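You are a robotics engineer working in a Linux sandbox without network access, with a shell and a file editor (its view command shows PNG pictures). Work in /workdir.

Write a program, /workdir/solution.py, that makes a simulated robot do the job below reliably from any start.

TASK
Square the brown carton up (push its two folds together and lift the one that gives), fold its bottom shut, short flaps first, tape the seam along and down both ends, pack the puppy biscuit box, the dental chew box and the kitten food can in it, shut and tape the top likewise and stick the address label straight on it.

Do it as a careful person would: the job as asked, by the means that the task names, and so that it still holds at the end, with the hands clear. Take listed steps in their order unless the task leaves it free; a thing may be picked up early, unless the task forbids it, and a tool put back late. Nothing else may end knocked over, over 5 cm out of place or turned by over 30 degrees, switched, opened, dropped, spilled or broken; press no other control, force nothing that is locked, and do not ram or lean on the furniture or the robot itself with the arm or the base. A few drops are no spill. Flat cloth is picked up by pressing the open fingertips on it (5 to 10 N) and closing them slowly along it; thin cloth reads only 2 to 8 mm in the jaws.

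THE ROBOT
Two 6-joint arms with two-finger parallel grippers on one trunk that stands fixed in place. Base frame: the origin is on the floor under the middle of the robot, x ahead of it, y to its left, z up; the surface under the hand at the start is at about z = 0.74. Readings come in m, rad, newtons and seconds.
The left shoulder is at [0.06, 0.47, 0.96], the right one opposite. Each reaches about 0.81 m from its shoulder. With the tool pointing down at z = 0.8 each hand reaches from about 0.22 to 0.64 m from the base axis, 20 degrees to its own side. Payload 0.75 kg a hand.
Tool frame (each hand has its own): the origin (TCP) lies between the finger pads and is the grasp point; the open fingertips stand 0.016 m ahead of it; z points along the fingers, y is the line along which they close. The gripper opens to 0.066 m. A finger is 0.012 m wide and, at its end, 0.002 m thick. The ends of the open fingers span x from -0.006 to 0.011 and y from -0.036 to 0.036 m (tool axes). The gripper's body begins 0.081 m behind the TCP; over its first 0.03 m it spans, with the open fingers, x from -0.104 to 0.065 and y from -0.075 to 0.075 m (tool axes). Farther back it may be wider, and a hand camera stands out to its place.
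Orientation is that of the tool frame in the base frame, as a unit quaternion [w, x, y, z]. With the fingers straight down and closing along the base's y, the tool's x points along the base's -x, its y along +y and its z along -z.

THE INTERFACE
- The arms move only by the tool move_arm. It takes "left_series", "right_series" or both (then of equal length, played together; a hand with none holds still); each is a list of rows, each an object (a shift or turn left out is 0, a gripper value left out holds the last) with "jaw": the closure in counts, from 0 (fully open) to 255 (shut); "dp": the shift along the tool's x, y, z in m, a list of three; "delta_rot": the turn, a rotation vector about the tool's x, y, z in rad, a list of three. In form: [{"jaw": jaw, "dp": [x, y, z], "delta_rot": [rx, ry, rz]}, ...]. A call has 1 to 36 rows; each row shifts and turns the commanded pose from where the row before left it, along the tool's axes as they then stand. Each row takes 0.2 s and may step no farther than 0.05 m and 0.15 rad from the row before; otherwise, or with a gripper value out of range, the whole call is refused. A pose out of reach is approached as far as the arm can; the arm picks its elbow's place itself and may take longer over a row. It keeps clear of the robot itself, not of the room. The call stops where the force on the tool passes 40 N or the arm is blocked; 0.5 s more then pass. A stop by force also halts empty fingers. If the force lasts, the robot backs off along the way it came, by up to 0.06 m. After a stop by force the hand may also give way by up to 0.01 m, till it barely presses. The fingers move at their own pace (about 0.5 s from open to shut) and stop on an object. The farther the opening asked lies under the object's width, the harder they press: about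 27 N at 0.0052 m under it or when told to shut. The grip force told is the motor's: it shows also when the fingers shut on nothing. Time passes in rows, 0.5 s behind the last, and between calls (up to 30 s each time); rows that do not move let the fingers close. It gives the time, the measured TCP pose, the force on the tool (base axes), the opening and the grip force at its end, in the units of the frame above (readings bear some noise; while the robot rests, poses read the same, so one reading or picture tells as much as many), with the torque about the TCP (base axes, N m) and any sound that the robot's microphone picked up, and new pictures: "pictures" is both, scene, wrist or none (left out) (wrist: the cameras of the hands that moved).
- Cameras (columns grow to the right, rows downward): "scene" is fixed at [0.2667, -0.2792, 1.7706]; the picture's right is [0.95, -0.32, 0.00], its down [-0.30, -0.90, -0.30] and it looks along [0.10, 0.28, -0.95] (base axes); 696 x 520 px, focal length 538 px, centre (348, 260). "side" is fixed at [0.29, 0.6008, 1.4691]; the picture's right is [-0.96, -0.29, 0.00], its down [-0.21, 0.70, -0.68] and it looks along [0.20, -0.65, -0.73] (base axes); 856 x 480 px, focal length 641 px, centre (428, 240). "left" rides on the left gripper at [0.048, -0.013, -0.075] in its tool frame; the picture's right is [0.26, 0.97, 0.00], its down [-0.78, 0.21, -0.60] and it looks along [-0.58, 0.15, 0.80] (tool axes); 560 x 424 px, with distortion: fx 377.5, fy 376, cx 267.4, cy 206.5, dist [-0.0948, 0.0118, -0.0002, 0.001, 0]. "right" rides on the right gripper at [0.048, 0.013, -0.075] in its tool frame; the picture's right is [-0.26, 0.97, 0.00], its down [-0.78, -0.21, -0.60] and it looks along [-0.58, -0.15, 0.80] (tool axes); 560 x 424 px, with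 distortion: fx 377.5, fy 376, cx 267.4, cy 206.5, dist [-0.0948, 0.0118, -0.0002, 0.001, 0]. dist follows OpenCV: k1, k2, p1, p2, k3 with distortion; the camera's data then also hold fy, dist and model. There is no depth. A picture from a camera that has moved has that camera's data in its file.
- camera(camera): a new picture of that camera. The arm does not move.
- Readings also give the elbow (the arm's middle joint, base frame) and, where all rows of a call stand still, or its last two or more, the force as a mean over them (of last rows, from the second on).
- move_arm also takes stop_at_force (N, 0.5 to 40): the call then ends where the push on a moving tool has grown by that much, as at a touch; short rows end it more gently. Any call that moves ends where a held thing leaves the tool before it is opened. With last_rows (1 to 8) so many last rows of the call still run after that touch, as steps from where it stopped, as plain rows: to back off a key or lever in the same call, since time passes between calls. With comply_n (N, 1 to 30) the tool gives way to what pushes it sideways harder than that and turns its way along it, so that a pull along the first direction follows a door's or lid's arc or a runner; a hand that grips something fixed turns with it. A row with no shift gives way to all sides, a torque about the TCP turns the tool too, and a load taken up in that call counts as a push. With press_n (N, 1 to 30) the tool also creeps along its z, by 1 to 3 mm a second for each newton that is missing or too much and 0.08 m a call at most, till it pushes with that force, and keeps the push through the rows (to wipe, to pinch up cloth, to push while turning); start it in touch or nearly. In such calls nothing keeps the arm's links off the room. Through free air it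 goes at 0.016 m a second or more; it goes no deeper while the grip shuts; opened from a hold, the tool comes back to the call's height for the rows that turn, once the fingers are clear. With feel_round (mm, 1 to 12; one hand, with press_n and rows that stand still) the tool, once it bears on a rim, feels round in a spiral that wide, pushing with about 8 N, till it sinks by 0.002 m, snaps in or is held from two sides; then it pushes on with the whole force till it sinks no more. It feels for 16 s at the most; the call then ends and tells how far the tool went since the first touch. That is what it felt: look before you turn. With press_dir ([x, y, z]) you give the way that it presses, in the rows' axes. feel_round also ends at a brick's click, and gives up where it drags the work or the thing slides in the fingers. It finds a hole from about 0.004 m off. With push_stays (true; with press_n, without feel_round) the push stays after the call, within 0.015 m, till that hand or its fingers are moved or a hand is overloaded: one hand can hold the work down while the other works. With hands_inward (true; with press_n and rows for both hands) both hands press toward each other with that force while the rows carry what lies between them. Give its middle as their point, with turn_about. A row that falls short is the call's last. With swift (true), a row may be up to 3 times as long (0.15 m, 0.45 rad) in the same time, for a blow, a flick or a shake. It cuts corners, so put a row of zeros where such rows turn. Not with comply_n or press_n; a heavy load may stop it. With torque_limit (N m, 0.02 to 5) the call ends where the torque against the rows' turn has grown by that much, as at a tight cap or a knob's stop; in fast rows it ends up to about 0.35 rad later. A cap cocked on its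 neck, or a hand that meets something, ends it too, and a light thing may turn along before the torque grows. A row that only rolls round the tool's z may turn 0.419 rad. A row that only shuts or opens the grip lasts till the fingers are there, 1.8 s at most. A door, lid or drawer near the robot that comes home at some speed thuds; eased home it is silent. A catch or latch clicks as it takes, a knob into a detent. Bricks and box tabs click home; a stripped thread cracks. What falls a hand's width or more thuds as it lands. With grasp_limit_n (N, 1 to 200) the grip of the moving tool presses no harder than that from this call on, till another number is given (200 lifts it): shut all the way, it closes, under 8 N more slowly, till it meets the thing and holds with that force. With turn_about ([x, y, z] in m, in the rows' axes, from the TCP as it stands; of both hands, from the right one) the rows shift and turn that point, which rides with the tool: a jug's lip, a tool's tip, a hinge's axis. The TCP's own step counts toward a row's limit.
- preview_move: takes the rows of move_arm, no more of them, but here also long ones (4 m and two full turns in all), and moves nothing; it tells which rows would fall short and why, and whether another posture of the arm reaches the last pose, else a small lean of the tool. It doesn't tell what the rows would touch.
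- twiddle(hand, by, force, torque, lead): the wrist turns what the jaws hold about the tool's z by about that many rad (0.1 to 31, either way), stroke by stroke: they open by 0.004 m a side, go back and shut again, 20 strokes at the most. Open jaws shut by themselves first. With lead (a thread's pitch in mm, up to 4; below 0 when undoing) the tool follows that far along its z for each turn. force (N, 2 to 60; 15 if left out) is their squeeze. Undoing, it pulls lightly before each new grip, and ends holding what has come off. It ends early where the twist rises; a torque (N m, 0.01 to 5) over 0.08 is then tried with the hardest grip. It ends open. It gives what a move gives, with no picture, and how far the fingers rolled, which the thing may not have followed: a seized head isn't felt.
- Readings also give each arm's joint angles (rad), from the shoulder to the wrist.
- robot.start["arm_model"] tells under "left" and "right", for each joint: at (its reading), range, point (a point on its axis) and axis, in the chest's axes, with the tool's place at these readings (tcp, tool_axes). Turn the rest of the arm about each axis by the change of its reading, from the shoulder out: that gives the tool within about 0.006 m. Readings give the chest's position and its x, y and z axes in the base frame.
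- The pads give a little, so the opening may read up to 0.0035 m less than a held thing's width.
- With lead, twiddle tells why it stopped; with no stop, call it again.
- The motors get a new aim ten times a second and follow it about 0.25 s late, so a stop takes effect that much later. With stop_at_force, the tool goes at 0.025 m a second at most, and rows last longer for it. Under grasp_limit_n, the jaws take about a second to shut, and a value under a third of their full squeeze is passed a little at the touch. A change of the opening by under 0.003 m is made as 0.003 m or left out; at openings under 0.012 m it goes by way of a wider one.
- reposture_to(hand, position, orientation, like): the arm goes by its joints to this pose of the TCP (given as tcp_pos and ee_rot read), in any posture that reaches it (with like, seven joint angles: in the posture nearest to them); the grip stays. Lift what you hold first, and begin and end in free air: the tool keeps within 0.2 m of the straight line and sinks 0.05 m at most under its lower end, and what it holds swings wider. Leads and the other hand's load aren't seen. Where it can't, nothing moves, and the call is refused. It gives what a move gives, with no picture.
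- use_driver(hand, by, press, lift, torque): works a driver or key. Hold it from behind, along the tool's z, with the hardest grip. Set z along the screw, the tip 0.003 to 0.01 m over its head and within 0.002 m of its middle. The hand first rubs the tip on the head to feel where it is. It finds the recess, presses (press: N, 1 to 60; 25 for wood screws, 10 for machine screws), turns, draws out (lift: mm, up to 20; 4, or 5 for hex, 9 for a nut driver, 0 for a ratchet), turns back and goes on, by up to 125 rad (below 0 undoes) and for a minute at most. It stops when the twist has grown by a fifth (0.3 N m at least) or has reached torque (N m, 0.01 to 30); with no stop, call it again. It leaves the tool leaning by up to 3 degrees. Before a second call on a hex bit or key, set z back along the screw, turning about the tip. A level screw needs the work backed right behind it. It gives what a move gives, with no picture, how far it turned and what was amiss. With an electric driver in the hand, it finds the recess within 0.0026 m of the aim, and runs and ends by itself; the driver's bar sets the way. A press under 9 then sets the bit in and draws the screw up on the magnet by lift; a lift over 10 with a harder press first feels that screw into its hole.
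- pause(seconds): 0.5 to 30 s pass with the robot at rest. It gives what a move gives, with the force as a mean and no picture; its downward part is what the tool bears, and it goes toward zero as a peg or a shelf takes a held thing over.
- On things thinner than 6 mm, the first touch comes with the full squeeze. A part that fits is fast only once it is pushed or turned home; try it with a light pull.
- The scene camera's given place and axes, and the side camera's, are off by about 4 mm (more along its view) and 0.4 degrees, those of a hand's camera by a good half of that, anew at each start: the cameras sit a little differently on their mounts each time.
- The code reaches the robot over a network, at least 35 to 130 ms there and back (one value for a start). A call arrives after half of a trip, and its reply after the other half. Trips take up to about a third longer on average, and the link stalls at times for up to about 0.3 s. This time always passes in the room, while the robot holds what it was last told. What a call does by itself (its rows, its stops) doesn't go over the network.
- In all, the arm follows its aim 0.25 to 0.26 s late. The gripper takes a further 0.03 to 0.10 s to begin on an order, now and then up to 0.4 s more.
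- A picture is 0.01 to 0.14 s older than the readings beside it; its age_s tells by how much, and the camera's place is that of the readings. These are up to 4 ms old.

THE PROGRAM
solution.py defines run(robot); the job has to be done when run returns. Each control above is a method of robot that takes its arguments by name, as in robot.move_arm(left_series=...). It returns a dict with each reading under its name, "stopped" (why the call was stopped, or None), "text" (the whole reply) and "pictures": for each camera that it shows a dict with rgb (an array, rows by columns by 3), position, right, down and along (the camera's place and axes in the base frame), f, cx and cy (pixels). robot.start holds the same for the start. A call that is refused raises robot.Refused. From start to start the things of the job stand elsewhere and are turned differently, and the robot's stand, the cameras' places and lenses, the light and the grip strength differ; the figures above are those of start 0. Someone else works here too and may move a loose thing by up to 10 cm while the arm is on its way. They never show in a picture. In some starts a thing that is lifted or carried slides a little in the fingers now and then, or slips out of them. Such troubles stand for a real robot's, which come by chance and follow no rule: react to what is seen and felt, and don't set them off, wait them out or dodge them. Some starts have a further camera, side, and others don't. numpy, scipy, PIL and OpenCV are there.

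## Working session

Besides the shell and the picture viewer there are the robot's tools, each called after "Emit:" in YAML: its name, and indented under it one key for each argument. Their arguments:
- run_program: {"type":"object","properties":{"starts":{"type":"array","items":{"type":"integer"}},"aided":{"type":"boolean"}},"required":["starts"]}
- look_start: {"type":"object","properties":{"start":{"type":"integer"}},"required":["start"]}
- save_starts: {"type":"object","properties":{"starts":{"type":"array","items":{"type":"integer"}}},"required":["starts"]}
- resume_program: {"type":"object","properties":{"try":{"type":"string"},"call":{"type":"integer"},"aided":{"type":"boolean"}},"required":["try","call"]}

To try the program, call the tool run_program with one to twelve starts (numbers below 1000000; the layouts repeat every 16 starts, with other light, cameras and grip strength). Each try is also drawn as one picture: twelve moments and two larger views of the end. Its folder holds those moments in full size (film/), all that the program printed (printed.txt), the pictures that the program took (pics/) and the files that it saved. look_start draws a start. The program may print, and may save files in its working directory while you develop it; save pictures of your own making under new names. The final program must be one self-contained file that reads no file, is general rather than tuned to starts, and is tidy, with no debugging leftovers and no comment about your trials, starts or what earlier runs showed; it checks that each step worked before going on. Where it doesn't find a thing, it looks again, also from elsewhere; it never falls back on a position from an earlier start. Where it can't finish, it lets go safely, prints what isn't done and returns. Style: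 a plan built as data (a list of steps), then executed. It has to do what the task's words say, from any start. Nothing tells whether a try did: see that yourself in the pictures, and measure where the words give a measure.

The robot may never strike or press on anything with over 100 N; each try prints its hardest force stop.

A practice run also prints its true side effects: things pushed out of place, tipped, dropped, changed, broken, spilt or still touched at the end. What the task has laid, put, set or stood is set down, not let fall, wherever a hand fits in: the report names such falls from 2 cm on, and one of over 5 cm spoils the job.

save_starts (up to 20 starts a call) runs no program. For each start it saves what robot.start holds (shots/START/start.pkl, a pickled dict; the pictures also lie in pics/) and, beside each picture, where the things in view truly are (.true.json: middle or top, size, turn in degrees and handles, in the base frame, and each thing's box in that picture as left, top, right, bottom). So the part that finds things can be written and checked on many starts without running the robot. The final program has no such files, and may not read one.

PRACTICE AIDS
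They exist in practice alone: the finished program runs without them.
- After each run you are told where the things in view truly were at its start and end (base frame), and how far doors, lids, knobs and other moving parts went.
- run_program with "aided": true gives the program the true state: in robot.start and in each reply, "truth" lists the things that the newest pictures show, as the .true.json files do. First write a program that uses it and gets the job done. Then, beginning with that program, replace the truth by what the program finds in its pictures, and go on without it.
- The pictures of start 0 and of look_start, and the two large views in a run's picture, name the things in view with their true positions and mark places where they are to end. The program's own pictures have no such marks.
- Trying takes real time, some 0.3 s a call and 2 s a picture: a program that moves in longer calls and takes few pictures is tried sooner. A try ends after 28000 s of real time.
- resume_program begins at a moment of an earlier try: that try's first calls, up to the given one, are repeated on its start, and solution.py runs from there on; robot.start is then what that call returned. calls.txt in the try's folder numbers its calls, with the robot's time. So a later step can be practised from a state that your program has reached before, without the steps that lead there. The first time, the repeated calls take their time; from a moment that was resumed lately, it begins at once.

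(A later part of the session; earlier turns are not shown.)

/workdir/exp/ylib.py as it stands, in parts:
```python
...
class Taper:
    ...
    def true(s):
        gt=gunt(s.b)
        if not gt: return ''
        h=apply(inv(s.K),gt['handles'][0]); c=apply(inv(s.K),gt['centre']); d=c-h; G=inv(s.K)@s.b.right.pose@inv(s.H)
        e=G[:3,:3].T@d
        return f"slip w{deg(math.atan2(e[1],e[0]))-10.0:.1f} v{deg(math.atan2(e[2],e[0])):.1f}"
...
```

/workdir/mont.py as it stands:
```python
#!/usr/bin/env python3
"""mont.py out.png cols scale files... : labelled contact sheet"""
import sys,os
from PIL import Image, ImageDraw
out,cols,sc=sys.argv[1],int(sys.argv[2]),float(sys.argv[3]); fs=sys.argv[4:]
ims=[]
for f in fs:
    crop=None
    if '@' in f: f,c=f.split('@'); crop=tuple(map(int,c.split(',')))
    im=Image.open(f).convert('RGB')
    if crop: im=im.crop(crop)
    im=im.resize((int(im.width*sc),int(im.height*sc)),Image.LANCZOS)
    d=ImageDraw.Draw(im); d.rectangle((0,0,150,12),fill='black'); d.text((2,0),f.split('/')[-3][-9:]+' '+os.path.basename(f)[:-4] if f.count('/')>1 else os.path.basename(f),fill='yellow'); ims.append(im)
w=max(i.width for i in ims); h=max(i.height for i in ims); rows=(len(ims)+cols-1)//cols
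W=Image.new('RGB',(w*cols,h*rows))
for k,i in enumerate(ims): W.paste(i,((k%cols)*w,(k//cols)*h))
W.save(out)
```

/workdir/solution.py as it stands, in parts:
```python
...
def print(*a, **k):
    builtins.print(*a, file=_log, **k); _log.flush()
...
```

```bash
cd /workdir && ls exp old/src0 && wc -l exp/ylib.py && cat exp/ylib.py
```

```text
exp:
ba.py
ba0.py
camerr.py
e1.py
e10.py
e11.py
e12.py
e13.py
e14.py
e15.py
e16.py
e17.py
e18.py
e19.py
e2.py
e20.py
e21.py
e22.py
e23.py
e24.py
e25.py
e26.py
e27.py
e28.py
e29.py
e3.py
e30.py
e31.py
e32.py
e33.py
e34.py
e35.py
e36.py
e37.py
e38.py
e39.py
e4.py
e40.py
e41.py
e42.py
e43.py
e44.py
e45.py
e46.py
e47.py
e48.py
e49.py
e5.py
e50.py
e51.py
e52.py
e53.py
e54.py
e55.py
e56.py
e57.py
e58.py
e59.py
e6.py
e60.py
e61.py
e62.py
e63.py
e64.py
e7.py
e8.py
e9.py
fitf.py
fitg.py
fith.py
fitk.py
grip.py
off.py
plot.py
sfm.py
xlib.py
ylib.py

old/src0:
a_base.py
b_cam.py
c_arm.py
d_motion.py
255 exp/ylib.py

np.set_printoptions(suppress=True, precision=3, linewidth=200)
import pickle, builtins
_log=open('log.txt','w')
def print(*a,**k):
    builtins.print(*a,file=_log,**k); _log.flush()
STATE=[]
class Link:
    def __init__(s,robot): s._r=robot; s.start=robot.start; s.n=N0; s.Refused=robot.Refused; s.last=robot.start
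    def __getattr__(s,name):
        f=getattr(s._r,name)
        def call(**k):
            r=f(**k); s.n+=1
            if 'truth' in r and name!='camera': s.last=r
            for l in r['text'].split('\n'):
                if name!='camera' and ':' in l and not any(w in l.split(':')[0] for w in ('time','tcp_pos','ee_rot','wrist_force','moment','width','finger_force','joint angles','elbow','chest','allow a turn','stops so far','mean force','truth')): print('   TXT',s.n,l[:170])
            return r
        return call
class Bot(Robot):
    def __init__(s,robot):
        Robot.__init__(s,Link(robot))
        if STATE0:
            for h in HANDS: s.arm[h].__dict__.update(STATE0[h]); s.arm[h].read(robot.start)
            s.mem=STATE0.get('mem',{})
        else: s.mem={}
    def dump(s):
        STATE.append((s.link.n,{**{h:dict(s.arm[h].__dict__) for h in HANDS},'mem':s.mem})); STATE[-1]=pickle.loads(pickle.dumps(STATE[-1])); pickle.dump(STATE,open('state.pkl','wb'))
    def play(s,*a):
        r=Robot.play(s,*a); s.dump(); return r
    def anchor(s,*a):
        Robot.anchor(s,*a); s.dump()
    def go(s,tag=None,soft=False,**k):
        r=s.move(**k)
        if r and not soft: s.tell('STOP '+str(r)); raise Failure(r)
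        if tag is not None: s.tell(tag,[h for h in HANDS if h in k or np.any(s.arm[h].push) or h in k.get('jaws',{})])
        return r
    def tell(s,tag,hs=HANDS):
        print(f"[{s.link.n}] {tag} t={s.reading['time']}", s.carton())
        for h in hs:
            a=s.arm[h]; M=a.pose; T=a.goal
            print(f"      {h[0]} tip{a.tip} e{np.round(1000*(M[:3,3]-T[:3,3]))} r{np.round(deg(rotvec(M[:3,:3]@T[:3,:3].T)),1)} F{a.force} w{a.width}")
    def truth(s): return {t['name']:t for t in s.link.last.get('truth',[])}
    def carton(s):
        T=s.truth(); o=''
        if 'brown carton' in T: c=T['brown carton']; o=f"C{c['centre']} yaw{c['yaw']} tilt{c['tilt']} "
        for n,t in sorted(T.items()):
            if n.startswith('brown carton') and 'now' in t and ('wall' in n or abs(t['now'])>1.5): o+=''.join(w[0] for w in n.split()[2:])+f"={t['now']:.1f} "
        return o
    def cam(s,*cs):
        for c in cs: r=s.link.camera(camera=c)
        return r
    def wait(s,t,tag='wait'):
        for i in range(int(t/7.2)+1):
            s.move(left=[s.left.goal]*max(1,min(36,int((t-7.2*i)/0.2))))
        s.tell(tag,())
def up(T,*d): return shifted(T,vec(*d))
def mount(h):
    s=1 if h=='left' else -1
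    u,_,vt=np.linalg.svd(np.array([[0.2588*s,0.9659,0],[-0.776,0.208*s,-0.596],[-0.5757,0.1543*s,0.803]]).T)
    return pose([0.048,-0.013*s,-0.075],u@vt)
def jpath(arm,T):
    "poses along a straight line in joint space"
    c=[q for q in postures(arm.hand,T) if slack(q)>0.02 and q[4]>0]
    if not c: raise Failure(f'no posture {arm.hand} {T[:3,3]}')
    q1=min(c,key=lambda q:np.abs(q-arm.q).sum()); n=int(np.abs(q1-arm.q).max()/0.06)+1
    return [forward(arm.hand,arm.q+(q1-arm.q)*i/n)[0] for i in range(1,n)]+[T]
def run(robot):
    try: main(Bot(robot))
    except Failure as e: print('FAIL',e)
Z0={'left':vec(15.17,-4.95,-2.27,-29.08,21.53,-30.16)/1000,'right':vec(1.39,-9.27,7.67,12.01,-14.95,42.18)/1000}
def cal0(b):
    for h in HANDS: b.arm[h].zero=Z0[h]; b.arm[h].stay()
def jgo(b,tag=None,**k):
    for h in HANDS:
        if h in k: k[h]=jpath(b.arm[h],k[h])
    return b.go(tag=tag,**k)
def gunt(b):
    t=b.truth().get('red tape gun'); return None if t is None else {k:t[k] for k in t if k in('centre','yaw','tilt','handles','foot_top_z')}
ROLLER=vec(0.238,-0.031,0)
def gun_at(roller,lead,travel):
    t=unit(travel); u=-Z*math.cos(lead)-t*math.sin(lead); w=np.cross(-Z,-t); v=np.cross(w,u)
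    R=np.column_stack([u,v,w]); return pose(np.asarray(roller)-R@ROLLER,R)
def names(b,skip=('brown carton',)):
    return {n:{k:v for k,v in t.items() if k!='name' and k!='box'} for n,t in b.truth().items() if 'tape' in n or 'strip' in n}
def flap(b,name):
    return b.truth().get('brown carton '+name)
def cframe(b):
    "carton centre, long axis (right->left wall), from the truth"
    T=b.truth(); l,r=[vec(*T['brown carton %s wall'%s]['centre']) for s in ('left','right')]
    return (l+r)/2, unit(l-r)
def lean(az,t,x=None,y=None):
    "tool leaning t deg from down, pointing toward azimuth az deg"
    d=vec(math.cos(rad(az)),math.sin(rad(az)),0); z=-Z*math.cos(rad(t))+d*math.sin(rad(t))
    return aim(z,y=y) if y is not None else aim(z,x=-d if x is None else x)
def place(b,wall,c1,turn,ztop,tag='place'):
    "pinch the upright flap over a long wall (wall = outward normal approx) and bring the carton centre to c1"
    T=b.truth(); c,n=cframe(b)
    f=[vec(*T[k]['centre']) for k in ('brown carton front wall','brown carton back wall','brown carton') if k in T]
    f=max([p for p in f]+[2*c-p for p in f],key=lambda p:(p-c)@wall)
    m=unit(np.cross(n,Z)); t=unit(np.cross(f-c,Z)); ang=rad(T['brown carton']['yaw']); t=vec(math.cos(ang),math.sin(ang),0); m=np.cross(t,Z); m*=np.sign(m@wall)
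    p=c+m*0.087; p[2]=ztop-0.022
    best=None
    for s in (1,-1):
        R=aim(-Z,y=s*m); G=pose(p,R)
        P=[pose(c+(c1-c)*k*vec(1,1,0),rz(turn*k))@pose(-c)@G for k in np.linspace(0,1,9)]
        qs=[best_q('right',x) for x in P]
        if all(q is not None for q in qs) and np.abs(np.diff(qs,axis=0)).max()<0.6:
            sc=min(slack(q) for q in qs)-0.1*abs(qs[0][5]-b.right.q[5])
            if best is None or sc>best[0]: best=(sc,P)
    P=best[1]
    jgo(b,right=up(P[0],0,0,0.06),jaws={'right':0.04})
    b.go(right=P[0],speed=0.012); b.go(jaws={'right':0}); b.go('pinched',right=[P[0]]*4)
    b.go(tag,right=P[1:],speed=0.012,turn=0.07)
    b.go(jaws={'right':0.04},right=[P[-1]]*4,soft=True); b.go('off',right=up(P[-1],0,0,0.06),soft=True)
def kframe(b,toward=X):
    c,t=cframe(b); t=t*np.sign(t@toward); return pose([c[0],c[1],TABLE],np.column_stack([t,np.cross(Z,t),Z]))
def edge(K,s,a,pitch,out=0.0,along=0.0,back=0.025,hz=0.187):
    p=rad(pitch); R=aim(-Z*math.sin(p)-s*Y*math.cos(p),x=-Z)
    a=rad(a); E=vec(along,s*0.087,hz)+0.086*(Z*math.cos(a)-s*Y*math.sin(a))+Z*(out+0.002*math.sin(a))
    return K@pose(E-R@vec(0.003+0.32*max(back,0),0,TIP-max(back,0))+s*Y*max(-back,0),R)
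def eforce(K,s,f,pitch):
    k=rad(18-min(pitch,18)); return K[:3,:3]@(f*(-Z*math.cos(k)-s*Y*math.sin(k)))
def getgun(b):
    G=pose([0.382,-0.541,0.769],rz(rad(5)))
    t=rad(15); H=pose([0.056,0,-0.009],aim(vec(math.sin(t),0,-math.cos(t)),x=-X)); T=G@H
    jgo(b,None,right=up(T,0,0,0.2),jaws={'right':0.04}); b.go(right=up(T,0,0,0.05)); b.go(right=T,speed=0.012)
    b.go(jaws={'right':0},right=[T]*6)
    b.right.load=(0.2,apply(inv(H),[0.12,0.02,0])); b.go(right=up(T,0,0,0.01),speed=0.005)
    b.right.load=(0.45,apply(inv(H),[0.12,0.02,0])); b.go(right=up(T,0,0,0.04),speed=0.005); b.wait(1)
    b.go('lift',right=up(T,0,0.02,0.16),speed=0.01); b.wait(1)
    b.go('turn',right=gun_at([0.5,-0.38,0.82],0,-X)@H,speed=0.012,turn=0.06); b.wait(1)
    b.cam('side'); g=gunt(b); print(g)
    return g
def gunpose(b):
    "gun frame from the truth's handle and centre, given that it only turns about the tool's y"
    g=gunt(b); T=b.right.pose; h=apply(inv(T),g['handles'][0]); c=apply(inv(T),g['centre'])
    d=c-h; u=unit([d[0],0,d[2]]); v=Y*np.sign(d[1]); H=inv(pose(h*vec(1,0,1),np.column_stack([u,v,np.cross(u,v)])))
    return H,d
def kframe(b,toward=X):
    T=b.truth()
    if not all('brown carton %s wall'%s in T for s in ('left','right')): b.move(); T=b.truth()
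    if all('brown carton %s wall'%s in T for s in ('left','right')): c,t=cframe(b)
    else:
        f=T['brown carton']; t=rz(rad(f['yaw']))@X; c=vec(*f['centre']); m=np.cross(Z,t)
        o=[vec(*v['centre']) for k,v in T.items() if k.startswith('brown carton ') and ('back' in k or 'left' in k or 'right' in k) and 'centre' in v][0]
        c=c+m*0.087*np.sign((o-c)@m)
    t=t*np.sign(t@toward); return pose([c[0],c[1],TABLE],np.column_stack([t,np.cross(Z,t),Z]))
def gunsetup(b):
    K=kframe(b); t=-K[:3,0]; R=K[:3,:3]
    if 'H' not in b.mem:
        u=unit([0,0.326,-0.945]); G=pose([0.529,-0.401,1.048],np.column_stack([u,X,np.cross(u,X)]))
        b.mem['H']=inv(G)@b.right.pose; b.mem['K']=K
    H=b.mem['H']; K=b.mem['K']; t=-K[:3,0]; R=K[:3,:3]
    b.right.touch=apply(inv(H),ROLLER); b.right.load=(0.45,apply(inv(H),[0.12,0.02,0]))
    g=lambda x,z,l,y=0: gun_at(apply(K,[x,y,z]),rad(l),t)@H
    def go(x,z,l,f,speed=0.004,y=0):
        b.go(right=g(x,z,l,y),push={'right':R@vec(*f)},speed=speed,turn=0.04); gt=gunt(b)
        s=''
        if gt:
            h=apply(inv(K),gt['handles'][0]); c=apply(inv(K),gt['centre']); s=f'h{h} c{c}'
        print(f"[{b.link.n}] x{x} z{z} l{l} f{f} roller{apply(inv(K)@b.right.pose@inv(H),ROLLER)} F{R.T@b.right.force} {s}", {n:t.get('centre') for n,t in b.truth().items() if ('tape' in n or 'strip' in n) and n!='red tape gun'} or '')
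    return K,g,go
def gunfit(b):
    "tool pose in the gun frame, from the truth (gun turned only about the tool's y)"
    g=gunt(b)
    if g is None: return None
    T=b.right.pose; h=apply(inv(T),g['handles'][0]); c=apply(inv(T),g['centre']); d=c-h
    return f"h{h} d{d} theta {deg(math.atan2(d[2],abs(d[0]))):.1f}"
def getgun2(b,th=40,u0=0.056):
    G=pose([0.382,-0.541,0.769],rz(rad(5)))
    t=rad(th); H=pose([u0,0,-0.009],aim(vec(math.sin(t),0,-math.cos(t)),x=X)); T=G@H
    jgo(b,None,right=up(T,0.03,0,0.25),jaws={'right':0.04}); b.go(right=up(T,0,0,0.05)); b.go('at',right=T,speed=0.012); print(b.right.q)
    b.go(jaws={'right':0},right=[T]*6); b.cam('right'); print(gunfit(b))
    b.right.load=(0.2,apply(inv(H),[0.12,0.02,0])); b.go(right=up(T,0,0,0.01),speed=0.005)
    b.right.load=(0.45,apply(inv(H),[0.12,0.02,0])); b.go(right=up(T,0,0,0.04),speed=0.005); b.wait(1); print(gunfit(b))
    b.go('lift',right=up(T,0,0.02,0.22),speed=0.01); b.wait(1); print(gunfit(b)); b.cam('side')
    return H
class Taper:
    def __init__(s,b,K,H):
        s.b,s.K,s.H=b,K,H; s.R=K[:3,:3]; s.off=np.zeros(3)
        b.right.touch=apply(inv(H),ROLLER); b.right.load=(0.45,apply(inv(H),[0.12,0.02,0]))
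    def g(s,x,z,l): return gun_at(apply(s.K,vec(x,0,z)+s.off),rad(l),-s.R[:,0])@s.H
    def at(s): return apply(inv(s.K)@s.b.right.pose@inv(s.H),ROLLER)
    def true(s):
        gt=gunt(s.b)
        if not gt: return ''
        h=apply(inv(s.K),gt['handles'][0]); c=apply(inv(s.K),gt['centre']); d=c-h; G=inv(s.K)@s.b.right.pose@inv(s.H)
        e=G[:3,:3].T@d
        return f"slip w{deg(math.atan2(e[1],e[0]))-10.0:.1f} v{deg(math.atan2(e[2],e[0])):.1f}"
    def go(s,x,z,l,f=0,n=90,speed=0.004,learn=True,log=True):
        b=s.b; N=vec(math.cos(rad(n)),0,math.sin(rad(n)))
        b.go(right=s.g(x,z,l),push={'right':-f*s.R@N},speed=speed,turn=0.04)
        p=s.at(); e=p-vec(x,0,z)
        if learn:
            s.off[1]=np.clip(s.off[1]-0.7*e[1],-0.015,0.015)
            if f and n%90==0: k=0 if n!=90 else 2; s.off[k]=np.clip(e[k],-0.015,0.015)
        if log: print(f"[{b.link.n}] x{x:.3f} z{z:.3f} l{l:.0f} f{f} e{np.round(1000*e)} off{np.round(1000*s.off)} F{(s.R.T@b.right.force).round(0)} {s.true()}")
def look(b,h,eye,at,upv=Z):
    "put a wrist camera at eye looking at a point; any roll"
    best=None; z=unit(np.asarray(at)-eye); arm=b.arm[h]
    for r in np.arange(0,360,15):
        C=pose(eye,aim(z,y=-upv+0.01*X)@rz(rad(r))); T=C@inv(mount(h)); q=best_q(h,T)
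        if q is None: continue
        P=arm_pts(h,T,0.0,q); c=np.abs(q-arm.q).sum()-2*min(slack(q),0.4)-5*min(P[:,2].min(),1.0)
        if stand_gap(P)>0.02 and (best is None or c<best[0]): best=(c,T)
    if best is None: raise Failure('no view')
    jgo(b,**{h:best[1]}); b.cam(h)
def putgun(b):
    G=pose([0.382,-0.541,0.769],rz(rad(5))); H1=b.mem['H']
    t=rad(40); H0=pose([0.056,0,-0.009],aim(vec(math.sin(t),0,-math.cos(t)),x=X)); T=G@H0; b.right.touch=TIP*Z
    jgo(b,right=up(T,0,0.02,0.22),speed=0.015,turn=0.07); b.go(right=up(T,0,0,0.05),speed=0.012); print(gunt(b))
    b.right.load=(0.2,b.right.load[1]); b.go(right=up(T,0,0,0.012),speed=0.005)
    b.right.load=(0,np.zeros(3)); b.go('down',right=T,speed=0.005); print(gunt(b))
    b.go(right=[T]*4,jaws={'right':0.045},soft=True); b.go('off',right=up(T,0,0,0.08),soft=True); print(gunt(b))
def tumble(b,K,half,z0,z1,turn,zup,f=4,x0=0.0):
    "squeeze along K's y at height z0, roll by turn about y, set down with the pivot at z1"
    def poses(z,a,out=0.0):
        ph=a/turn; t0,t1=rad(15),rad(15 if abs(turn)>2 else 0)
        Rr=ry(a+0.25)@aim(Y,x=-Z); tl=rot(-X*(t0*max(0,1-3*ph)+t1*max(0,3*ph-2)))
        return dict(left=K@tip([x0,half+out,z],aim([0,-1,-0.27],x=-Z)),right=K@tip([x0,-half-out,z],tl@Rr))
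    n=K[:3,1]
    jgo(b,None,**{h:up(T,0,0,0.08) for h,T in poses(z0,0,0.04).items()},jaws={'left':0,'right':0.066})
    b.go(**poses(z0,0,0.02)); b.go('touch',**poses(z0,0),speed=0.005); b.go('squeeze',**poses(z0,0),push={'left':-f*n,'right':f*n}); b.cam('side')
    b.go('lift',**poses(zup,0),speed=0.01)
    for k in range(3):
        P=[poses(zup,turn*(k+s)/3) for s in np.linspace(0.1,1,10)]
        b.go('roll',left=[p['left'] for p in P],right=[p['right'] for p in P],turn=0.11); b.cam('side')
    b.go('down',**poses(z1,turn),speed=0.008); b.cam('side')
    b.go('free',**poses(z1,turn,0.02),push={'left':0*Z,'right':0*Z},speed=0.008,soft=True)
    b.go(**{h:up(T,0,0,0.12) for h,T in poses(z1,turn,0.04).items()}); b.cam('side')
def slip(b):
    T=b.truth(); g=lambda n: vec(*T[n]['centre']) if n in T else None
    l,r,c=g('brown carton left wall'),g('brown carton right wall'),g('brown carton')
    if l is None or r is None: 
        k=g('brown carton back wall')
        return f'wallc {c} {k} tip {b.left.tip} {b.right.tip}'
    m=(l+r)/2; ex=unit(l-r); ey=unit(c-m); ez=np.cross(ex,ey); R=np.column_stack([ex,ey,ez])
    return f'pivotL {(R.T@(b.left.tip-m)*1000).round()} pivotR {(R.T@(b.right.tip-m)*1000).round()} ex{ex} ez{ez}'
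def tumble(b,K,half,z0,z1,turn,zup,f=4,x0=0.0,t0=15,tl_=15):
    "squeeze along K's y at height z0, roll by turn about y, set down with the pivot at z1"
    def poses(z,a,out=0.0):
        ph=a/turn; t1=rad(15 if abs(turn)>2 else 0)
        Rr=ry(a+0.25)@aim(Y,x=-Z); tl=rot(-X*(rad(t0)*max(0,1-3*ph)+t1*max(0,3*ph-2)))
        return dict(left=K@tip([x0,half+out,z],aim([0,-1,-math.tan(rad(tl_))],x=-Z)),right=K@tip([x0,-half-out,z],tl@Rr))
    n=K[:3,1]
    jgo(b,None,**{h:up(T,0,0,0.08) for h,T in poses(z0,0,0.04).items()},jaws={'left':0,'right':0.066})
    b.go(**poses(z0,0,0.02)); b.go(**poses(z0,0),speed=0.005); b.go('squeeze',**poses(z0,0),push={'left':-f*n,'right':f*n}); print(slip(b))
    b.go(**poses(zup,0),speed=0.012); print(slip(b))
    for k in range(3):
        P=[poses(zup,turn*(k+s)/3) for s in np.linspace(0.1,1,10)]
        b.go(left=[p['left'] for p in P],right=[p['right'] for p in P],turn=0.13); print(slip(b))
    b.cam('side')
    b.go('down',**poses(z1,turn),speed=0.01); print(slip(b))
    b.go(**poses(z1,turn,0.02),push={'left':0*Z,'right':0*Z},speed=0.008,soft=True)
    b.go('free',**{h:up(T,0,0,0.12) for h,T in poses(z1,turn,0.04).items()}); b.cam('side')
```

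```bash
cd /workdir && for e in e44 e51 e53 e57 e58 e59 e62 e63 e64; do echo "#### $e"; cat exp/$e.py; done
```

```text
#### e44
def main(b):
    c,n=cframe(b); print(c,n)
    def at(h,a,r=0.066,out=0.0):
        s=1 if h=='left' else -1; P=c+s*n*0.122; P[2]=0.923
        t=rad(np.interp(a,[0,90,130],[50,36,28])); R=aim(-Z*math.cos(t)-s*n*math.sin(t),x=-s*n)
        a=rad(a); d=Z*math.cos(a)-s*n*math.sin(a); m=Z*math.sin(a)+s*n*math.cos(a)
        return tip(P+r*d+m*(0.004+out),R)
    def push(a,F): return {h:-F*(Z*math.sin(rad(a))+s*n*math.cos(rad(a))) for h,s in zip(HANDS,(1,-1))}
    for h in HANDS: print([best_q(h,at(h,a)) for a in (0,90,130)],b.arm[h].q)
    jgo(b,'',right=at('right',0,out=0.05),left=at('left',0,out=0.05))
    for a in (0,8,16,30,45,60,75,90,100,110,120,130):
        b.go(f'a{a}',right=at('right',a),left=at('left',a),speed=0.006,push=push(a,np.interp(a,[0,8,30],[0,2.5,6])))
        if a==90: b.cam('side')
    b.cam('side')
    for a in (110,90,70):
        b.go(f'back{a}',right=at('right',a),left=at('left',a),speed=0.006,push=push(a,2.5*(a==110)))
    b.go(right=up(b.right.goal,0,-0.08,0.12),left=up(b.left.goal,0,0.08,0.12))
    b.wait(10)
    b.cam('side')
#### e51
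def main(b):
    K=kframe(b); print(K)
    def go(h,s,rows,tag,al=0):
        for a,p,f,k in rows: b.go(**{h:edge(K,s,a,p,back=k,along=al)},push={h:eforce(K,s,f,p)},speed=0.005)
        b.tell(tag,(h,))
    jgo(b,right=edge(K,-1,0,4,out=0.04)); print(b.right.q); b.go(right=edge(K,-1,0,4),speed=0.006)
    go('right',-1,((0,4,6,.025),(12,4,12,.025),(24,4,11,.025),(35,4,10,.025)),'35'); 
    go('right',-1,((45,4,8,.02),(55,20,7,.012),(65,30,6,.005)),'65'); b.cam('side')
    go('right',-1,((78,38,6,-0.005),(90,45,7,-0.012)),'shut'); b.wait(5)
    go('right',-1,((78,35,2,0.0),(65,22,0,.005),(50,15,0,.01),(35,15,0,.01)),'off'); b.go('',right=up(b.right.goal,0,-0.2,0.03))
    b.cam('side')
    g=getgun(b); print(b.right.pose)
#### e53
def main(b):
    K=kframe(b); print(K)
    def at(s,a,r=0.062,out=0.0,x=0.0):
        t=rad(50); d=unit(vec(0.5 if s>0 else 0,-s,0)); R=aim(-Z*math.cos(t)+d*math.sin(t),x=-Z)
        a=rad(a); d=Z*math.cos(a)-s*Y*math.sin(a); m=Z*math.sin(a)+s*Y*math.cos(a)
        return K@tip(vec(x,s*0.087,0.187)+r*d+m*(0.004+out),R)
    def push(a,F): return {h:-F*K[:3,:3]@(Z*math.sin(rad(a))+s*Y*math.cos(rad(a))) for h,s in zip(HANDS,(1,-1))}
    b.go(left=up(b.left.goal,0,0.04,0.03))
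    jgo(b,'',right=at(-1,35,out=0.03),left=at(1,35,out=0.03))
    for a,f in ((40,0),(55,2),(70,4),(82,5),(90,7)): b.go(f'a{a}',right=at(-1,a),left=at(1,a),speed=0.006,push=push(a,f))
    b.wait(8)
    b.go(left=[at(1,a) for a in (75,60,45,30)],push={'left':0*Z,'right':-12*Z},speed=0.008); b.tell('left off')
    K=kframe(b); print(K)
    def hold(z,y=0.0,x=-0.09): return K@tip([x,y,z],aim(X-Z,x=Z))
    b.go(left=up(b.left.goal,0,0.02,0.06))
    jgo(b,'over',left=hold(0.29,0.012),jaws={'left':0.066})
    b.go('on',left=hold(0.24,0.012),speed=0.008)
    for z,f in ((0.225,2),(0.21,5),(0.192,7),(0.192,20)): b.go(f'{z}',left=hold(z,0.012*(z-0.192)/0.048+0.003),push={'left':-f*Z},speed=0.004)
    b.go('right off',right=up(b.right.goal,0,-0.01,0.03),push={'right':0*Z},speed=0.008); b.go(right=up(b.right.goal,0,-0.2,0.08))
    b.cam('left','scene')
    g=getgun(b); print(b.right.pose)
#### e57
def main(b):
    b.mem['K']=kframe(b)
    H=getgun2(b)
    jgo(b,'turn',right=gun_at([0.5,-0.38,0.84],0,-X)@H,speed=0.012,turn=0.06); b.wait(1); print(gunfit(b),gunt(b),b.right.pose)
    b.cam('side','scene','right')
#### e58
def main(b):
    K=b.mem['K']; H,d=gunpose(b); print(H,d); b.mem['H']=H; t=Taper(b,K,H)
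    jgo(b,right=t.g(0.18,0.135,-6),speed=0.012,turn=0.06)
    t.go(0.145,0.135,-6); t.go(0.1365,0.135,-6,5,0); t.go(0.1365,0.135,-6,5,0)
    for z in (0.145,0.155,0.165,0.175,0.183): t.go(0.1365,z,-6,5,0)
    b.cam('side')
    for a in (25,50,70):
        c,s=math.cos(rad(a)),math.sin(rad(a)); t.go(0.124+0.0125*c,0.189+0.0125*s,-6+a*0.25,5,a)
    for i,x in enumerate((0.12,0.11,0.10,0.08,0.06,0.04,0.02,0.0,-0.02)):
        t.go(x,0.2015,min(22,15+4*i),8)
    b.cam('side','scene'); b.mem['off']=t.off
#### e59
BLADE=vec(0.227,-0.0046,0)
def main(b):
    K=b.mem['K']; H=b.mem['H']; t=Taper(b,K,H); t.off=vec(0,0.005,0)
    b.go('left off',left=up(b.left.goal,0,0,0.03),push={'left':0*Z},speed=0.008)
    def side(z,o=0): return K@tip([-0.03-o,0.066+o,z],aim(rz(rad(-55))@X-Z,x=-Z))
    b.go(left=shifted(b.left.goal,K[:3,:3]@vec(-0.06,0.0,0.02)),jaws={'left':0}); b.go(left=shifted(b.left.goal,K[:3,:3]@vec(0,0.10,0.04)))
    jgo(b,left=side(0.27,0.05)); b.go(left=side(0.22)); b.go(left=side(0.191),speed=0.008); b.go('left on',left=side(0.191),push={'left':-20*Z})
    t.off[0]=-0.0; 
    for x,l in ((-0.05,22),(-0.07,26),(-0.09,32),(-0.105,40),(-0.118,48)): t.go(x,0.2015,l,8)
    b.cam('side')
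    for a in (110,135,160):
        c,s=math.cos(rad(a)),math.sin(rad(a)); t.go(-0.124+0.0125*c,0.189+0.0125*s,48+(a-90)*0.3,5,a)
    for z in (0.185,0.175,0.165,0.155,0.145,0.135,0.125): t.go(-0.1365,z,72,5,180)
    b.cam('side','scene'); b.mem['off']=t.off
    for l,z in ((60,0.125),(50,0.125),(42,0.125),(35,0.124),(28,0.122),(20,0.12),(20,0.11),(20,0.10)):
        G=gun_at([0,0,0],rad(l),-X); x=min(-0.1365,-0.124-apply(G,BLADE)[0])
        t.go(x,z,l,4,180,learn=False)
        if l in (42,28): b.cam('side')
    b.cam('side'); t.go(-0.19,0.12,20,learn=False); b.cam('side','scene')
#### e62
def main(b):
    K=kframe(b)
    tumble(b,K,0.089,0.105,0.083,math.pi,0.18,f=10,t0=8,tl_=8)
#### e63
def lab(b):
    t=b.truth().get('address label'); return t and {k:v for k,v in t.items() if k not in('name','box')}
def main(b):
    K=kframe(b); b.mem['K']=K; print(K)
    p=rad(30); R=aim(X*math.cos(p)-Z*math.sin(p),y=Z)
    for s in (1,-1): print(best_q('left',tip([0.53,0.147,0.815],aim(R[:,2],y=s*Z))))
    R=max([aim(R[:,2],y=s*Z) for s in (1,-1)],key=lambda R:slack(best_q('left',tip([0.53,0.147,0.815],R))) if best_q('left',tip([0.53,0.147,0.815],R)) is not None else -1)
    jgo(b,'over',left=tip([0.47,0.147,0.95],R),jaws={'left':0.03})
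    b.go(left=tip([0.49,0.147,0.815],R)); b.cam('left'); 
    b.go('at',left=tip([0.533,0.147,0.812],R),speed=0.008); b.cam('left','side'); print(lab(b))
    b.go('shut',left=[b.left.goal]*6,jaws={'left':0}); b.cam('side'); print(lab(b))
    for d in ((-0.005,0,0.01),(-0.01,0,0.02),(-0.02,0,0.03),(-0.03,0,0.04),(-0.03,0,0.04)):
        b.go('pull',left=up(b.left.goal,*d),speed=0.005); print(lab(b))
    b.cam('side','left'); b.mem['R']=R
#### e64
def lab(b):
    t=b.truth().get('address label'); K=b.mem['K']
    return t and (apply(inv(K),t['centre']),t['yaw'],t['tilt'],t['foot_top_z'],[k for k in t if k not in('name','box','centre','size','yaw','tilt','foot_top_z')])
def main(b):
    K=b.mem['K']; top=0.189; y=0.045; b.mem['R']=b.left.goal[:3,:3]
    def L(x,z,p=30): p=rad(p); return K@tip([x,y,top+z],aim(X*math.cos(p)-Z*math.sin(p),y=np.sign(b.mem['R'][2,1])*Z))
    b.go(left=up(b.left.goal,-0.04,0,0.1))
    jgo(b,'over',left=L(-0.04,0.11)); print(lab(b))
    for x,z,p in ((-0.04,0.09,30),(-0.04,0.07,30),(-0.04,0.06,30),(-0.045,0.04,30),(-0.047,0.025,30),(-0.047,0.015,32)):
        b.go(left=L(x,z,p),speed=0.005); print(x,z,lab(b))
    b.cam('side')
    def R(x,z,yy=0): return K@tip([x,y+yy,top+z],aim(vec(-0.2,0.3,-1),x=-Y))
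    jgo(b,right=R(0.04,0.06),jaws={'right':0.0}); b.go(right=R(0.04,0.002),speed=0.006); b.go('press',push={'right':-6*Z}); print(lab(b))
    b.go(right=R(0.02,0.002),speed=0.005); print(lab(b)); b.cam('side')
    b.go('open',left=[b.left.goal]*4,jaws={'left':0.008},soft=True); print(lab(b))
    b.go('back',left=L(-0.08,0.025,32),speed=0.004,soft=True); print(lab(b)); b.cam('side')
    b.go('back',left=L(-0.16,0.08,32),soft=True); print(lab(b))
    b.go('rub',right=R(-0.05,0.002),speed=0.006); print(lab(b))
    b.go('up',right=R(-0.05,0.06),push={'right':0*Z},speed=0.006); print(lab(b)); b.go(right=R(0,0.1,-0.2)); b.cam('side')
```

View /workdir/start0/pics/000_scene.png

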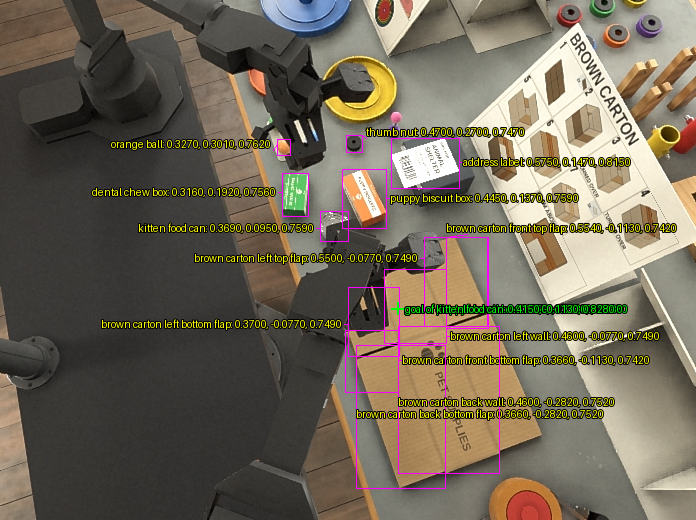

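```bash
cd /workdir && sed -n '/^def main/,$p' runs/035_start0/solution.py; echo ------; cat runs/035_start0/printed.txt | head -60 | cut -c1-220; ls runs | tr '\n' ' '
```

```text
def main(b):
    cal0(b)
    for h in HANDS: b.anchor(h)
    RL=lambda t: aim([0,-t,-1],y=Y); RR=lambda t: aim([0,t,-1],y=Y); x=0.44
    jgo(b,None,left=tip([x,0.02,0.80],RL(0.45)),right=tip([x,-0.415,0.80],RR(0.5)),jaws={'left':0,'right':0})
    b.go(left=tip([x,0.018,0.743],RL(0.45)),right=tip([x,-0.415,0.749],RR(0.5)),speed=0.01)
    b.go(left=tip([x,0.0095,0.7415],RL(0.45)),right=tip([x,-0.4055,0.749],RR(0.5)),push={'left':[0,0,-3]},speed=0.003)
    b.go('F',push={'left':[0,-12,-3],'right':[0,12,0]})
    yA=lambda t: np.interp(t,[30,70],[0.003,-0.075])
    def hinge(t): return vec(x,yA(t)-0.24-0.17*math.cos(rad(t)),0.744+0.17*math.sin(rad(t)))
    def C(t):
        h=rad(np.clip(t,0,100)/2); d=vec(0,math.cos(h),-math.sin(h))
        return tip(hinge(t)-0.001*d,RR(np.interp(t,[30,60,90,130],[0.5,1,1,0.6])))
    b.go('lift',right=[C(t) for t in (6,12,20,30)],speed=0.005)
    L=lambda t: tip([x,yA(t)+0.004,0.7425],RL(np.interp(t,[40,70],[0.45,0.95])))
    ts=(40,50,60,70)
    b.go('70',left=[L(t) for t in ts],right=[C(t) for t in ts],push={'left':[0,-2,-1],'right':[0,2,-0.5]},speed=0.008)
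    b.go('96',right=[C(t) for t in (80,90,96)],push={'left':[0,-1,0],'right':[0,1,-6]},speed=0.008)
    b.go('leftaway',left=up(b.left.goal,0,0.06,0.05),push={'left':[0,0,0]})
    b.go(left=up(b.left.goal,0,0.2,0.15))
    b.cam('side')
    for top in (110,130,150):
        b.go(f'over {top}',right=[C(t) for t in range(95,top+1,5)],push={'right':[0,0,-4]},speed=0.008)
        b.wait(2)
        for lo in range(top-15,94,-20): b.go(f'back {lo}',right=[C(t) for t in range(lo+15,lo-1,-5)],push={'right':[0,0,-1]},speed=0.008)
    b.cam('side')
------
002_start0 003_start0 004_start0 005_start0 006_start0 007_start0 008_start0 009_start0 010_start0 011_start0 012_start0 013_start0 014_start0 015_start0 016_start0 017_start0 018_start0 019_start0 019_start1 020_start0 021_start0 021_start6 022_start0 023_start0 024_start0 025_start0 026_start0 027_start0 028_start0 029_start0 030_start0 031_start0 032_start0 033_start0 034_start0 035_start0 036_start0 037_start0 038_start0 039_start0 040_start0 041_start0 042_start0 043_start0 044_start0 045_start0 046_start0 047_start0 048_start0 049_start0 050_start0 051_start0 052_start0 053_start0 054_start0 055_start0 056_start0 057_start0 058_start0 059_start0 060_start0 061_start0 062_start0 063_start0 064_start0 065_start0 066_start0 067_start0 068_start0 069_start0 070_start0 071_start0 072_start0 073_start0 074_start0 075_start0 076_start0 077_start0 078_start0 079_start0 080_start0 081_start0 082_start0 083_start0 084_start0 085_start0 086_start0 087_start0 087_start1 087_start12 087_start2 087_start3 087_start4 087_start6 087_start8 088_start1 088_start12 088_start2 088_start4 
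```

```bash
cd /workdir && sed -n '/^def main/,$p' runs/054_*/solution.py; python3 - <<'E'
import json
t=json.load(open('/workdir/shots/0/pics/000_scene.true.json'))
t=t if isinstance(t,list) else t.get('things',t)
for x in t: print({k:v for k,v in x.items() if k!='box'})
E
```

```text
def main(b):
    def walls():
        T=b.truth(); return [vec(*T['brown carton %s wall'%s]['centre']) for s in ('left','right')]
    cl,cr=walls(); n0=unit(cl-cr); c0=(cl+cr)/2+Z*0.015
    def both(c,a,yaw,d=0):
        n=rz(yaw)@n0
        RL=aim(-n-Z*0.18,x=-Z); RR=rot(n*a)@aim(n,x=-Z)
        return tip(c+n*(0.124+d),RL), tip(c-n*(0.124+d),RR)
    b.go(left=up(b.left.goal,0,0.02,0),right=up(b.right.goal,0,-0.02,0),push={'left':0*Y,'right':0*Y},soft=True)
    l,r=both(c0,0,0,0.02); b.go(left=l,right=r,jaws={'right':0.05})
    l,r=both(c0,0,0); b.go('touch',left=l,right=r,speed=0.005)
    b.go('squeeze',push={'left':-4*Y,'right':4*Y})
    P=[both(c0+vec(-0.03*s,0.04*s,0.085*min(1,s*2.5+0.1)),rad(90)*max(0,s-0.1)/0.9,0) for s in np.linspace(0.1,1,10)]
    b.go('45',left=[p[0] for p in P[:5]],right=[p[1] for p in P[:5]],speed=0.01,turn=0.06); b.cam('side')
    b.go('90',left=[p[0] for p in P[5:]],right=[p[1] for p in P[5:]],speed=0.01,turn=0.06); b.cam('side')
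    c=c0+vec(-0.03,0.04,0); c[2]=0.877
    l,r=both(c,rad(90),0); b.go('down',left=l,right=r,speed=0.006)
    b.go('relax',push={'left':0*Y,'right':0*Y},soft=True)
    l,r=both(c,rad(90),0,0.03); print(b.go('off',left=l,right=r,speed=0.008,soft=True)); print(b.go('off',left=l,right=r,speed=0.008,soft=True)); b.cam('side')
    print({n[13:]:t['centre'] for n,t in b.truth().items() if 'carton' in n and 'centre' in t})
{'name': 'brown carton', 'centre': [0.46, -0.113, 0.742], 'size': [0.24, 0.101, 0.004], 'yaw': -90.0, 'tilt': 0, 'foot_top_z': [0.74, 0.743]}
{'name': 'puppy biscuit box', 'centre': [0.445, 0.137, 0.759], 'size': [0.105, 0.052, 0.038], 'yaw': -86.0, 'tilt': 0, 'foot_top_z': [0.74, 0.778]}
{'name': 'brown carton inside', 'top': [0.415, -0.113, 0.828], 'size': [0.228, 0.158], 'yaw': -90.0}
{'name': 'dental chew box', 'centre': [0.316, 0.192, 0.756], 'size': [0.08, 0.045, 0.032], 'yaw': 68.0, 'tilt': 0, 'foot_top_z': [0.74, 0.772]}
{'name': 'kitten food can', 'centre': [0.369, 0.095, 0.759], 'size': [0.056, 0.056, 0.038], 'yaw': -88.0, 'tilt': 0, 'foot_top_z': [0.74, 0.778]}
{'name': 'address label', 'centre': [0.575, 0.147, 0.815], 'size': [0.076, 0.114, 0.0], 'yaw': -90.0, 'tilt': 0, 'foot_top_z': [0.814, 0.816]}
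{'name': 'brown carton left bottom flap', 'centre': [0.37, -0.077, 0.749], 'handles': [[0.335, -0.105, 0.75]], 'moves': 'turns', 'axis': [0.0, -1.0, 0.03], 'pivot': [0.413, -0.077, 0.749], 'now': 0.0, 'shut_open': [90.0, 0.0]}
{'name': 'brown carton front bottom flap', 'centre': [0.366, -0.113, 0.742], 'handles': [[0.331, -0.074, 0.742]], 'moves': 'turns', 'axis': [0.0, 1.0, 0.0], 'pivot': [0.409, -0.113, 0.742], 'now': 0.0, 'shut_open': [90.0, 0.0]}
{'name': 'brown carton left wall', 'centre': [0.46, -0.077, 0.749], 'moves': 'turns', 'axis': [-1.0, 0.0, 0.0], 'pivot': [0.46, -0.162, 0.75], 'now': 2.0, 'shut_open': [90.0, 0.0]}
{'name': 'orange ball', 'centre': [0.327, 0.301, 0.762], 'size': [0.032, 0.032, 0.032], 'yaw': -90.0, 'tilt': 0, 'foot_top_z': [0.746, 0.778]}
{'name': 'brown carton back bottom flap', 'centre': [0.366, -0.282, 0.752], 'handles': [[0.331, -0.321, 0.752]], 'moves': 'turns', 'axis': [0.0, -1.0, 0.0], 'pivot': [0.409, -0.282, 0.752], 'now': 0.0, 'shut_open': [90.0, 0.0]}
{'name': 'blue ball', 'centre': [0.389, 0.301, 0.762], 'size': [0.032, 0.032, 0.032], 'yaw': -90.0, 'tilt': 0, 'foot_top_z': [0.746, 0.778]}
{'name': 'brown carton back wall', 'centre': [0.46, -0.282, 0.752], 'moves': 'turns', 'axis': [-1.0, 0.0, 0.0], 'pivot': [0.46, -0.402, 0.75], 'now': 178.0, 'shut_open': [90.0, 0.0]}
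{'name': 'brown carton left top flap', 'centre': [0.55, -0.077, 0.749], 'handles': [[0.585, -0.077, 0.749]], 'moves': 'turns', 'axis': [0.0, 1.0, -0.03], 'pivot': [0.507, -0.077, 0.749], 'now': 0.0, 'shut_open': [90.0, 0.0]}
{'name': 'brown carton front top flap', 'centre': [0.554, -0.113, 0.742], 'handles': [[0.589, -0.113, 0.742]], 'moves': 'turns', 'axis': [0.0, -1.0, 0.0], 'pivot': [0.511, -0.113, 0.742], 'now': 0.0, 'shut_open': [90.0, 0.0]}
{'name': 'thumb nut', 'centre': [0.47, 0.27, 0.747], 'size': [0.032, 0.032, 0.014], 'yaw': -90.0, 'tilt': 0, 'foot_top_z': [0.74, 0.754]}
```

```bash
cd /workdir && cat > dev/lay.py <<'E'
import json,glob
def truth(n):
    T={}
    for f in sorted(glob.glob(f'/workdir/shots/{n}/pics/*.true.json')):
        t=json.load(open(f)); t=t if isinstance(t,list) else t.get('things',t)
        for x in t: T[x['name']]=x
    return T
if __name__=='__main__':
  for n in range(16):
    T=truth(n); s=f'{n:2d} '
    for k,a in (('brown carton','C'),('puppy biscuit box','bis'),('dental chew box','chew'),('kitten food can','can'),('address label','lab'),('red tape gun','gun')):
        t=T.get(k)
        if t is None: s+=f'{a} -- '; continue
        c=t['handles'][0] if a=='gun' else t['centre']; s+=f"{a} {c[0]:.2f},{c[1]:.2f},{t['yaw']:.0f} "
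    o=[(t['centre'][1],k,t['centre'][0],t['foot_top_z'][1]) for k,t in T.items() if 'foot_top_z' in t and not any(w in k for w in('carton','biscuit','chew box','food can','label','tape gun')) and t['centre'][1]<0.36]
    print(s,'|',' '.join(f'{k[:9]}({x:.2f},{y:.2f},{z:.2f})' for y,k,x,z in sorted(o)[:3]))
E
python3 dev/lay.py; ./mont.py v/m.png 4 0.6 $(for n in 1 2 3 4 6 9 12 14; do echo shots/$n/pics/000_scene.png; done)
```

```text
 0 C 0.46,-0.11,-90 bis 0.45,0.14,-86 chew 0.32,0.19,68 can 0.37,0.10,-88 lab 0.57,0.15,-90 gun --  | thumb nut(0.47,0.27,0.75) blue ball(0.39,0.30,0.78) orange ba(0.33,0.30,0.78)
 1 C 0.46,-0.11,-90 bis 0.48,0.09,70 chew 0.31,0.22,93 can 0.32,0.09,77 lab 0.57,0.15,-90 gun --  | blue ball(0.39,0.30,0.78) orange ba(0.33,0.30,0.78)
 2 C 0.41,-0.15,-92 bis 0.42,0.12,24 chew 0.39,0.03,-9 can 0.29,0.04,-108 lab 0.54,0.05,-94 gun --  | pompom te(0.51,0.22,0.82) thumb nut(0.42,0.22,0.75) blue ball(0.34,0.25,0.78)
 3 C 0.37,-0.19,-88 bis 0.41,0.07,-117 chew 0.32,0.17,-173 can 0.29,0.07,-81 lab 0.54,0.12,-95 gun --  | pompom te(0.51,0.22,0.82) thumb nut(0.42,0.22,0.75) blue ball(0.34,0.25,0.78)
 4 C 0.49,-0.01,-84 bis 0.47,0.21,-90 chew 0.36,0.30,-76 can 0.33,0.18,-85 lab 0.56,0.20,-87 gun --  | 
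 5 C 0.46,-0.11,-90 bis 0.46,0.17,-101 chew 0.31,0.19,70 can 0.34,0.05,113 lab 0.57,0.15,-90 gun --  | pompom te(0.56,0.27,0.82) thumb nut(0.47,0.27,0.75) blue ball(0.39,0.30,0.78)
 6 C 0.37,-0.17,-92 bis 0.40,0.03,-146 chew 0.35,0.15,117 can 0.29,0.05,-75 lab 0.53,0.06,-82 gun --  | 
 7 C 0.44,-0.11,-96 bis 0.48,0.15,88 chew 0.34,0.22,1 can 0.36,0.09,114 lab 0.59,0.13,-105 gun --  | thumb nut(0.47,0.27,0.75) blue ball(0.39,0.30,0.78) orange ba(0.33,0.30,0.78)
 8 C 0.43,-0.14,-71 bis 0.42,0.10,88 chew 0.39,0.22,153 can 0.32,0.08,-88 lab 0.60,0.09,-84 gun --  | blue ball(0.39,0.30,0.78) orange ba(0.33,0.30,0.78)
 9 C 0.42,-0.13,-87 bis 0.48,0.12,15 chew 0.33,0.20,-179 can 0.34,0.10,113 lab 0.60,0.12,-100 gun --  | pompom te(0.56,0.27,0.82) thumb nut(0.47,0.27,0.75) blue ball(0.39,0.30,0.78)
10 C 0.44,-0.14,-93 bis 0.42,0.12,126 chew 0.30,0.15,15 can 0.29,0.04,-127 lab 0.53,0.09,-106 gun --  | blue ball(0.34,0.25,0.78) orange ba(0.28,0.25,0.78)
11 C 0.37,-0.16,-76 bis 0.49,0.10,-74 chew 0.35,0.14,7 can 0.33,0.04,60 lab 0.60,0.08,-98 gun --  | thumb nut(0.47,0.27,0.75) blue ball(0.39,0.30,0.78) orange ba(0.33,0.30,0.78)
12 C 0.43,-0.10,-69 bis 0.43,0.14,103 chew 0.33,0.25,-136 can 0.28,0.02,-78 lab 0.54,0.15,-85 gun --  | blue ball(0.34,0.35,0.78)
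13 C 0.40,-0.14,-89 bis 0.45,0.12,76 chew 0.38,0.23,4 can 0.32,0.08,-58 lab 0.56,0.12,-97 gun --  | pompom te(0.56,0.27,0.82) thumb nut(0.47,0.27,0.75) blue ball(0.39,0.30,0.78)
14 C 0.45,-0.14,-78 bis 0.43,0.10,179 chew 0.40,0.20,12 can 0.32,0.05,163 lab 0.59,0.13,-90 gun --  | thumb nut(0.47,0.27,0.75) blue ball(0.39,0.30,0.78) orange ba(0.33,0.30,0.78)
15 C 0.45,-0.13,-92 bis 0.48,0.13,35 chew 0.33,0.21,117 can 0.36,0.09,-91 lab 0.60,0.11,-81 gun --  | thumb nut(0.47,0.27,0.75) blue ball(0.39,0.30,0.78) orange ba(0.33,0.30,0.78)
```

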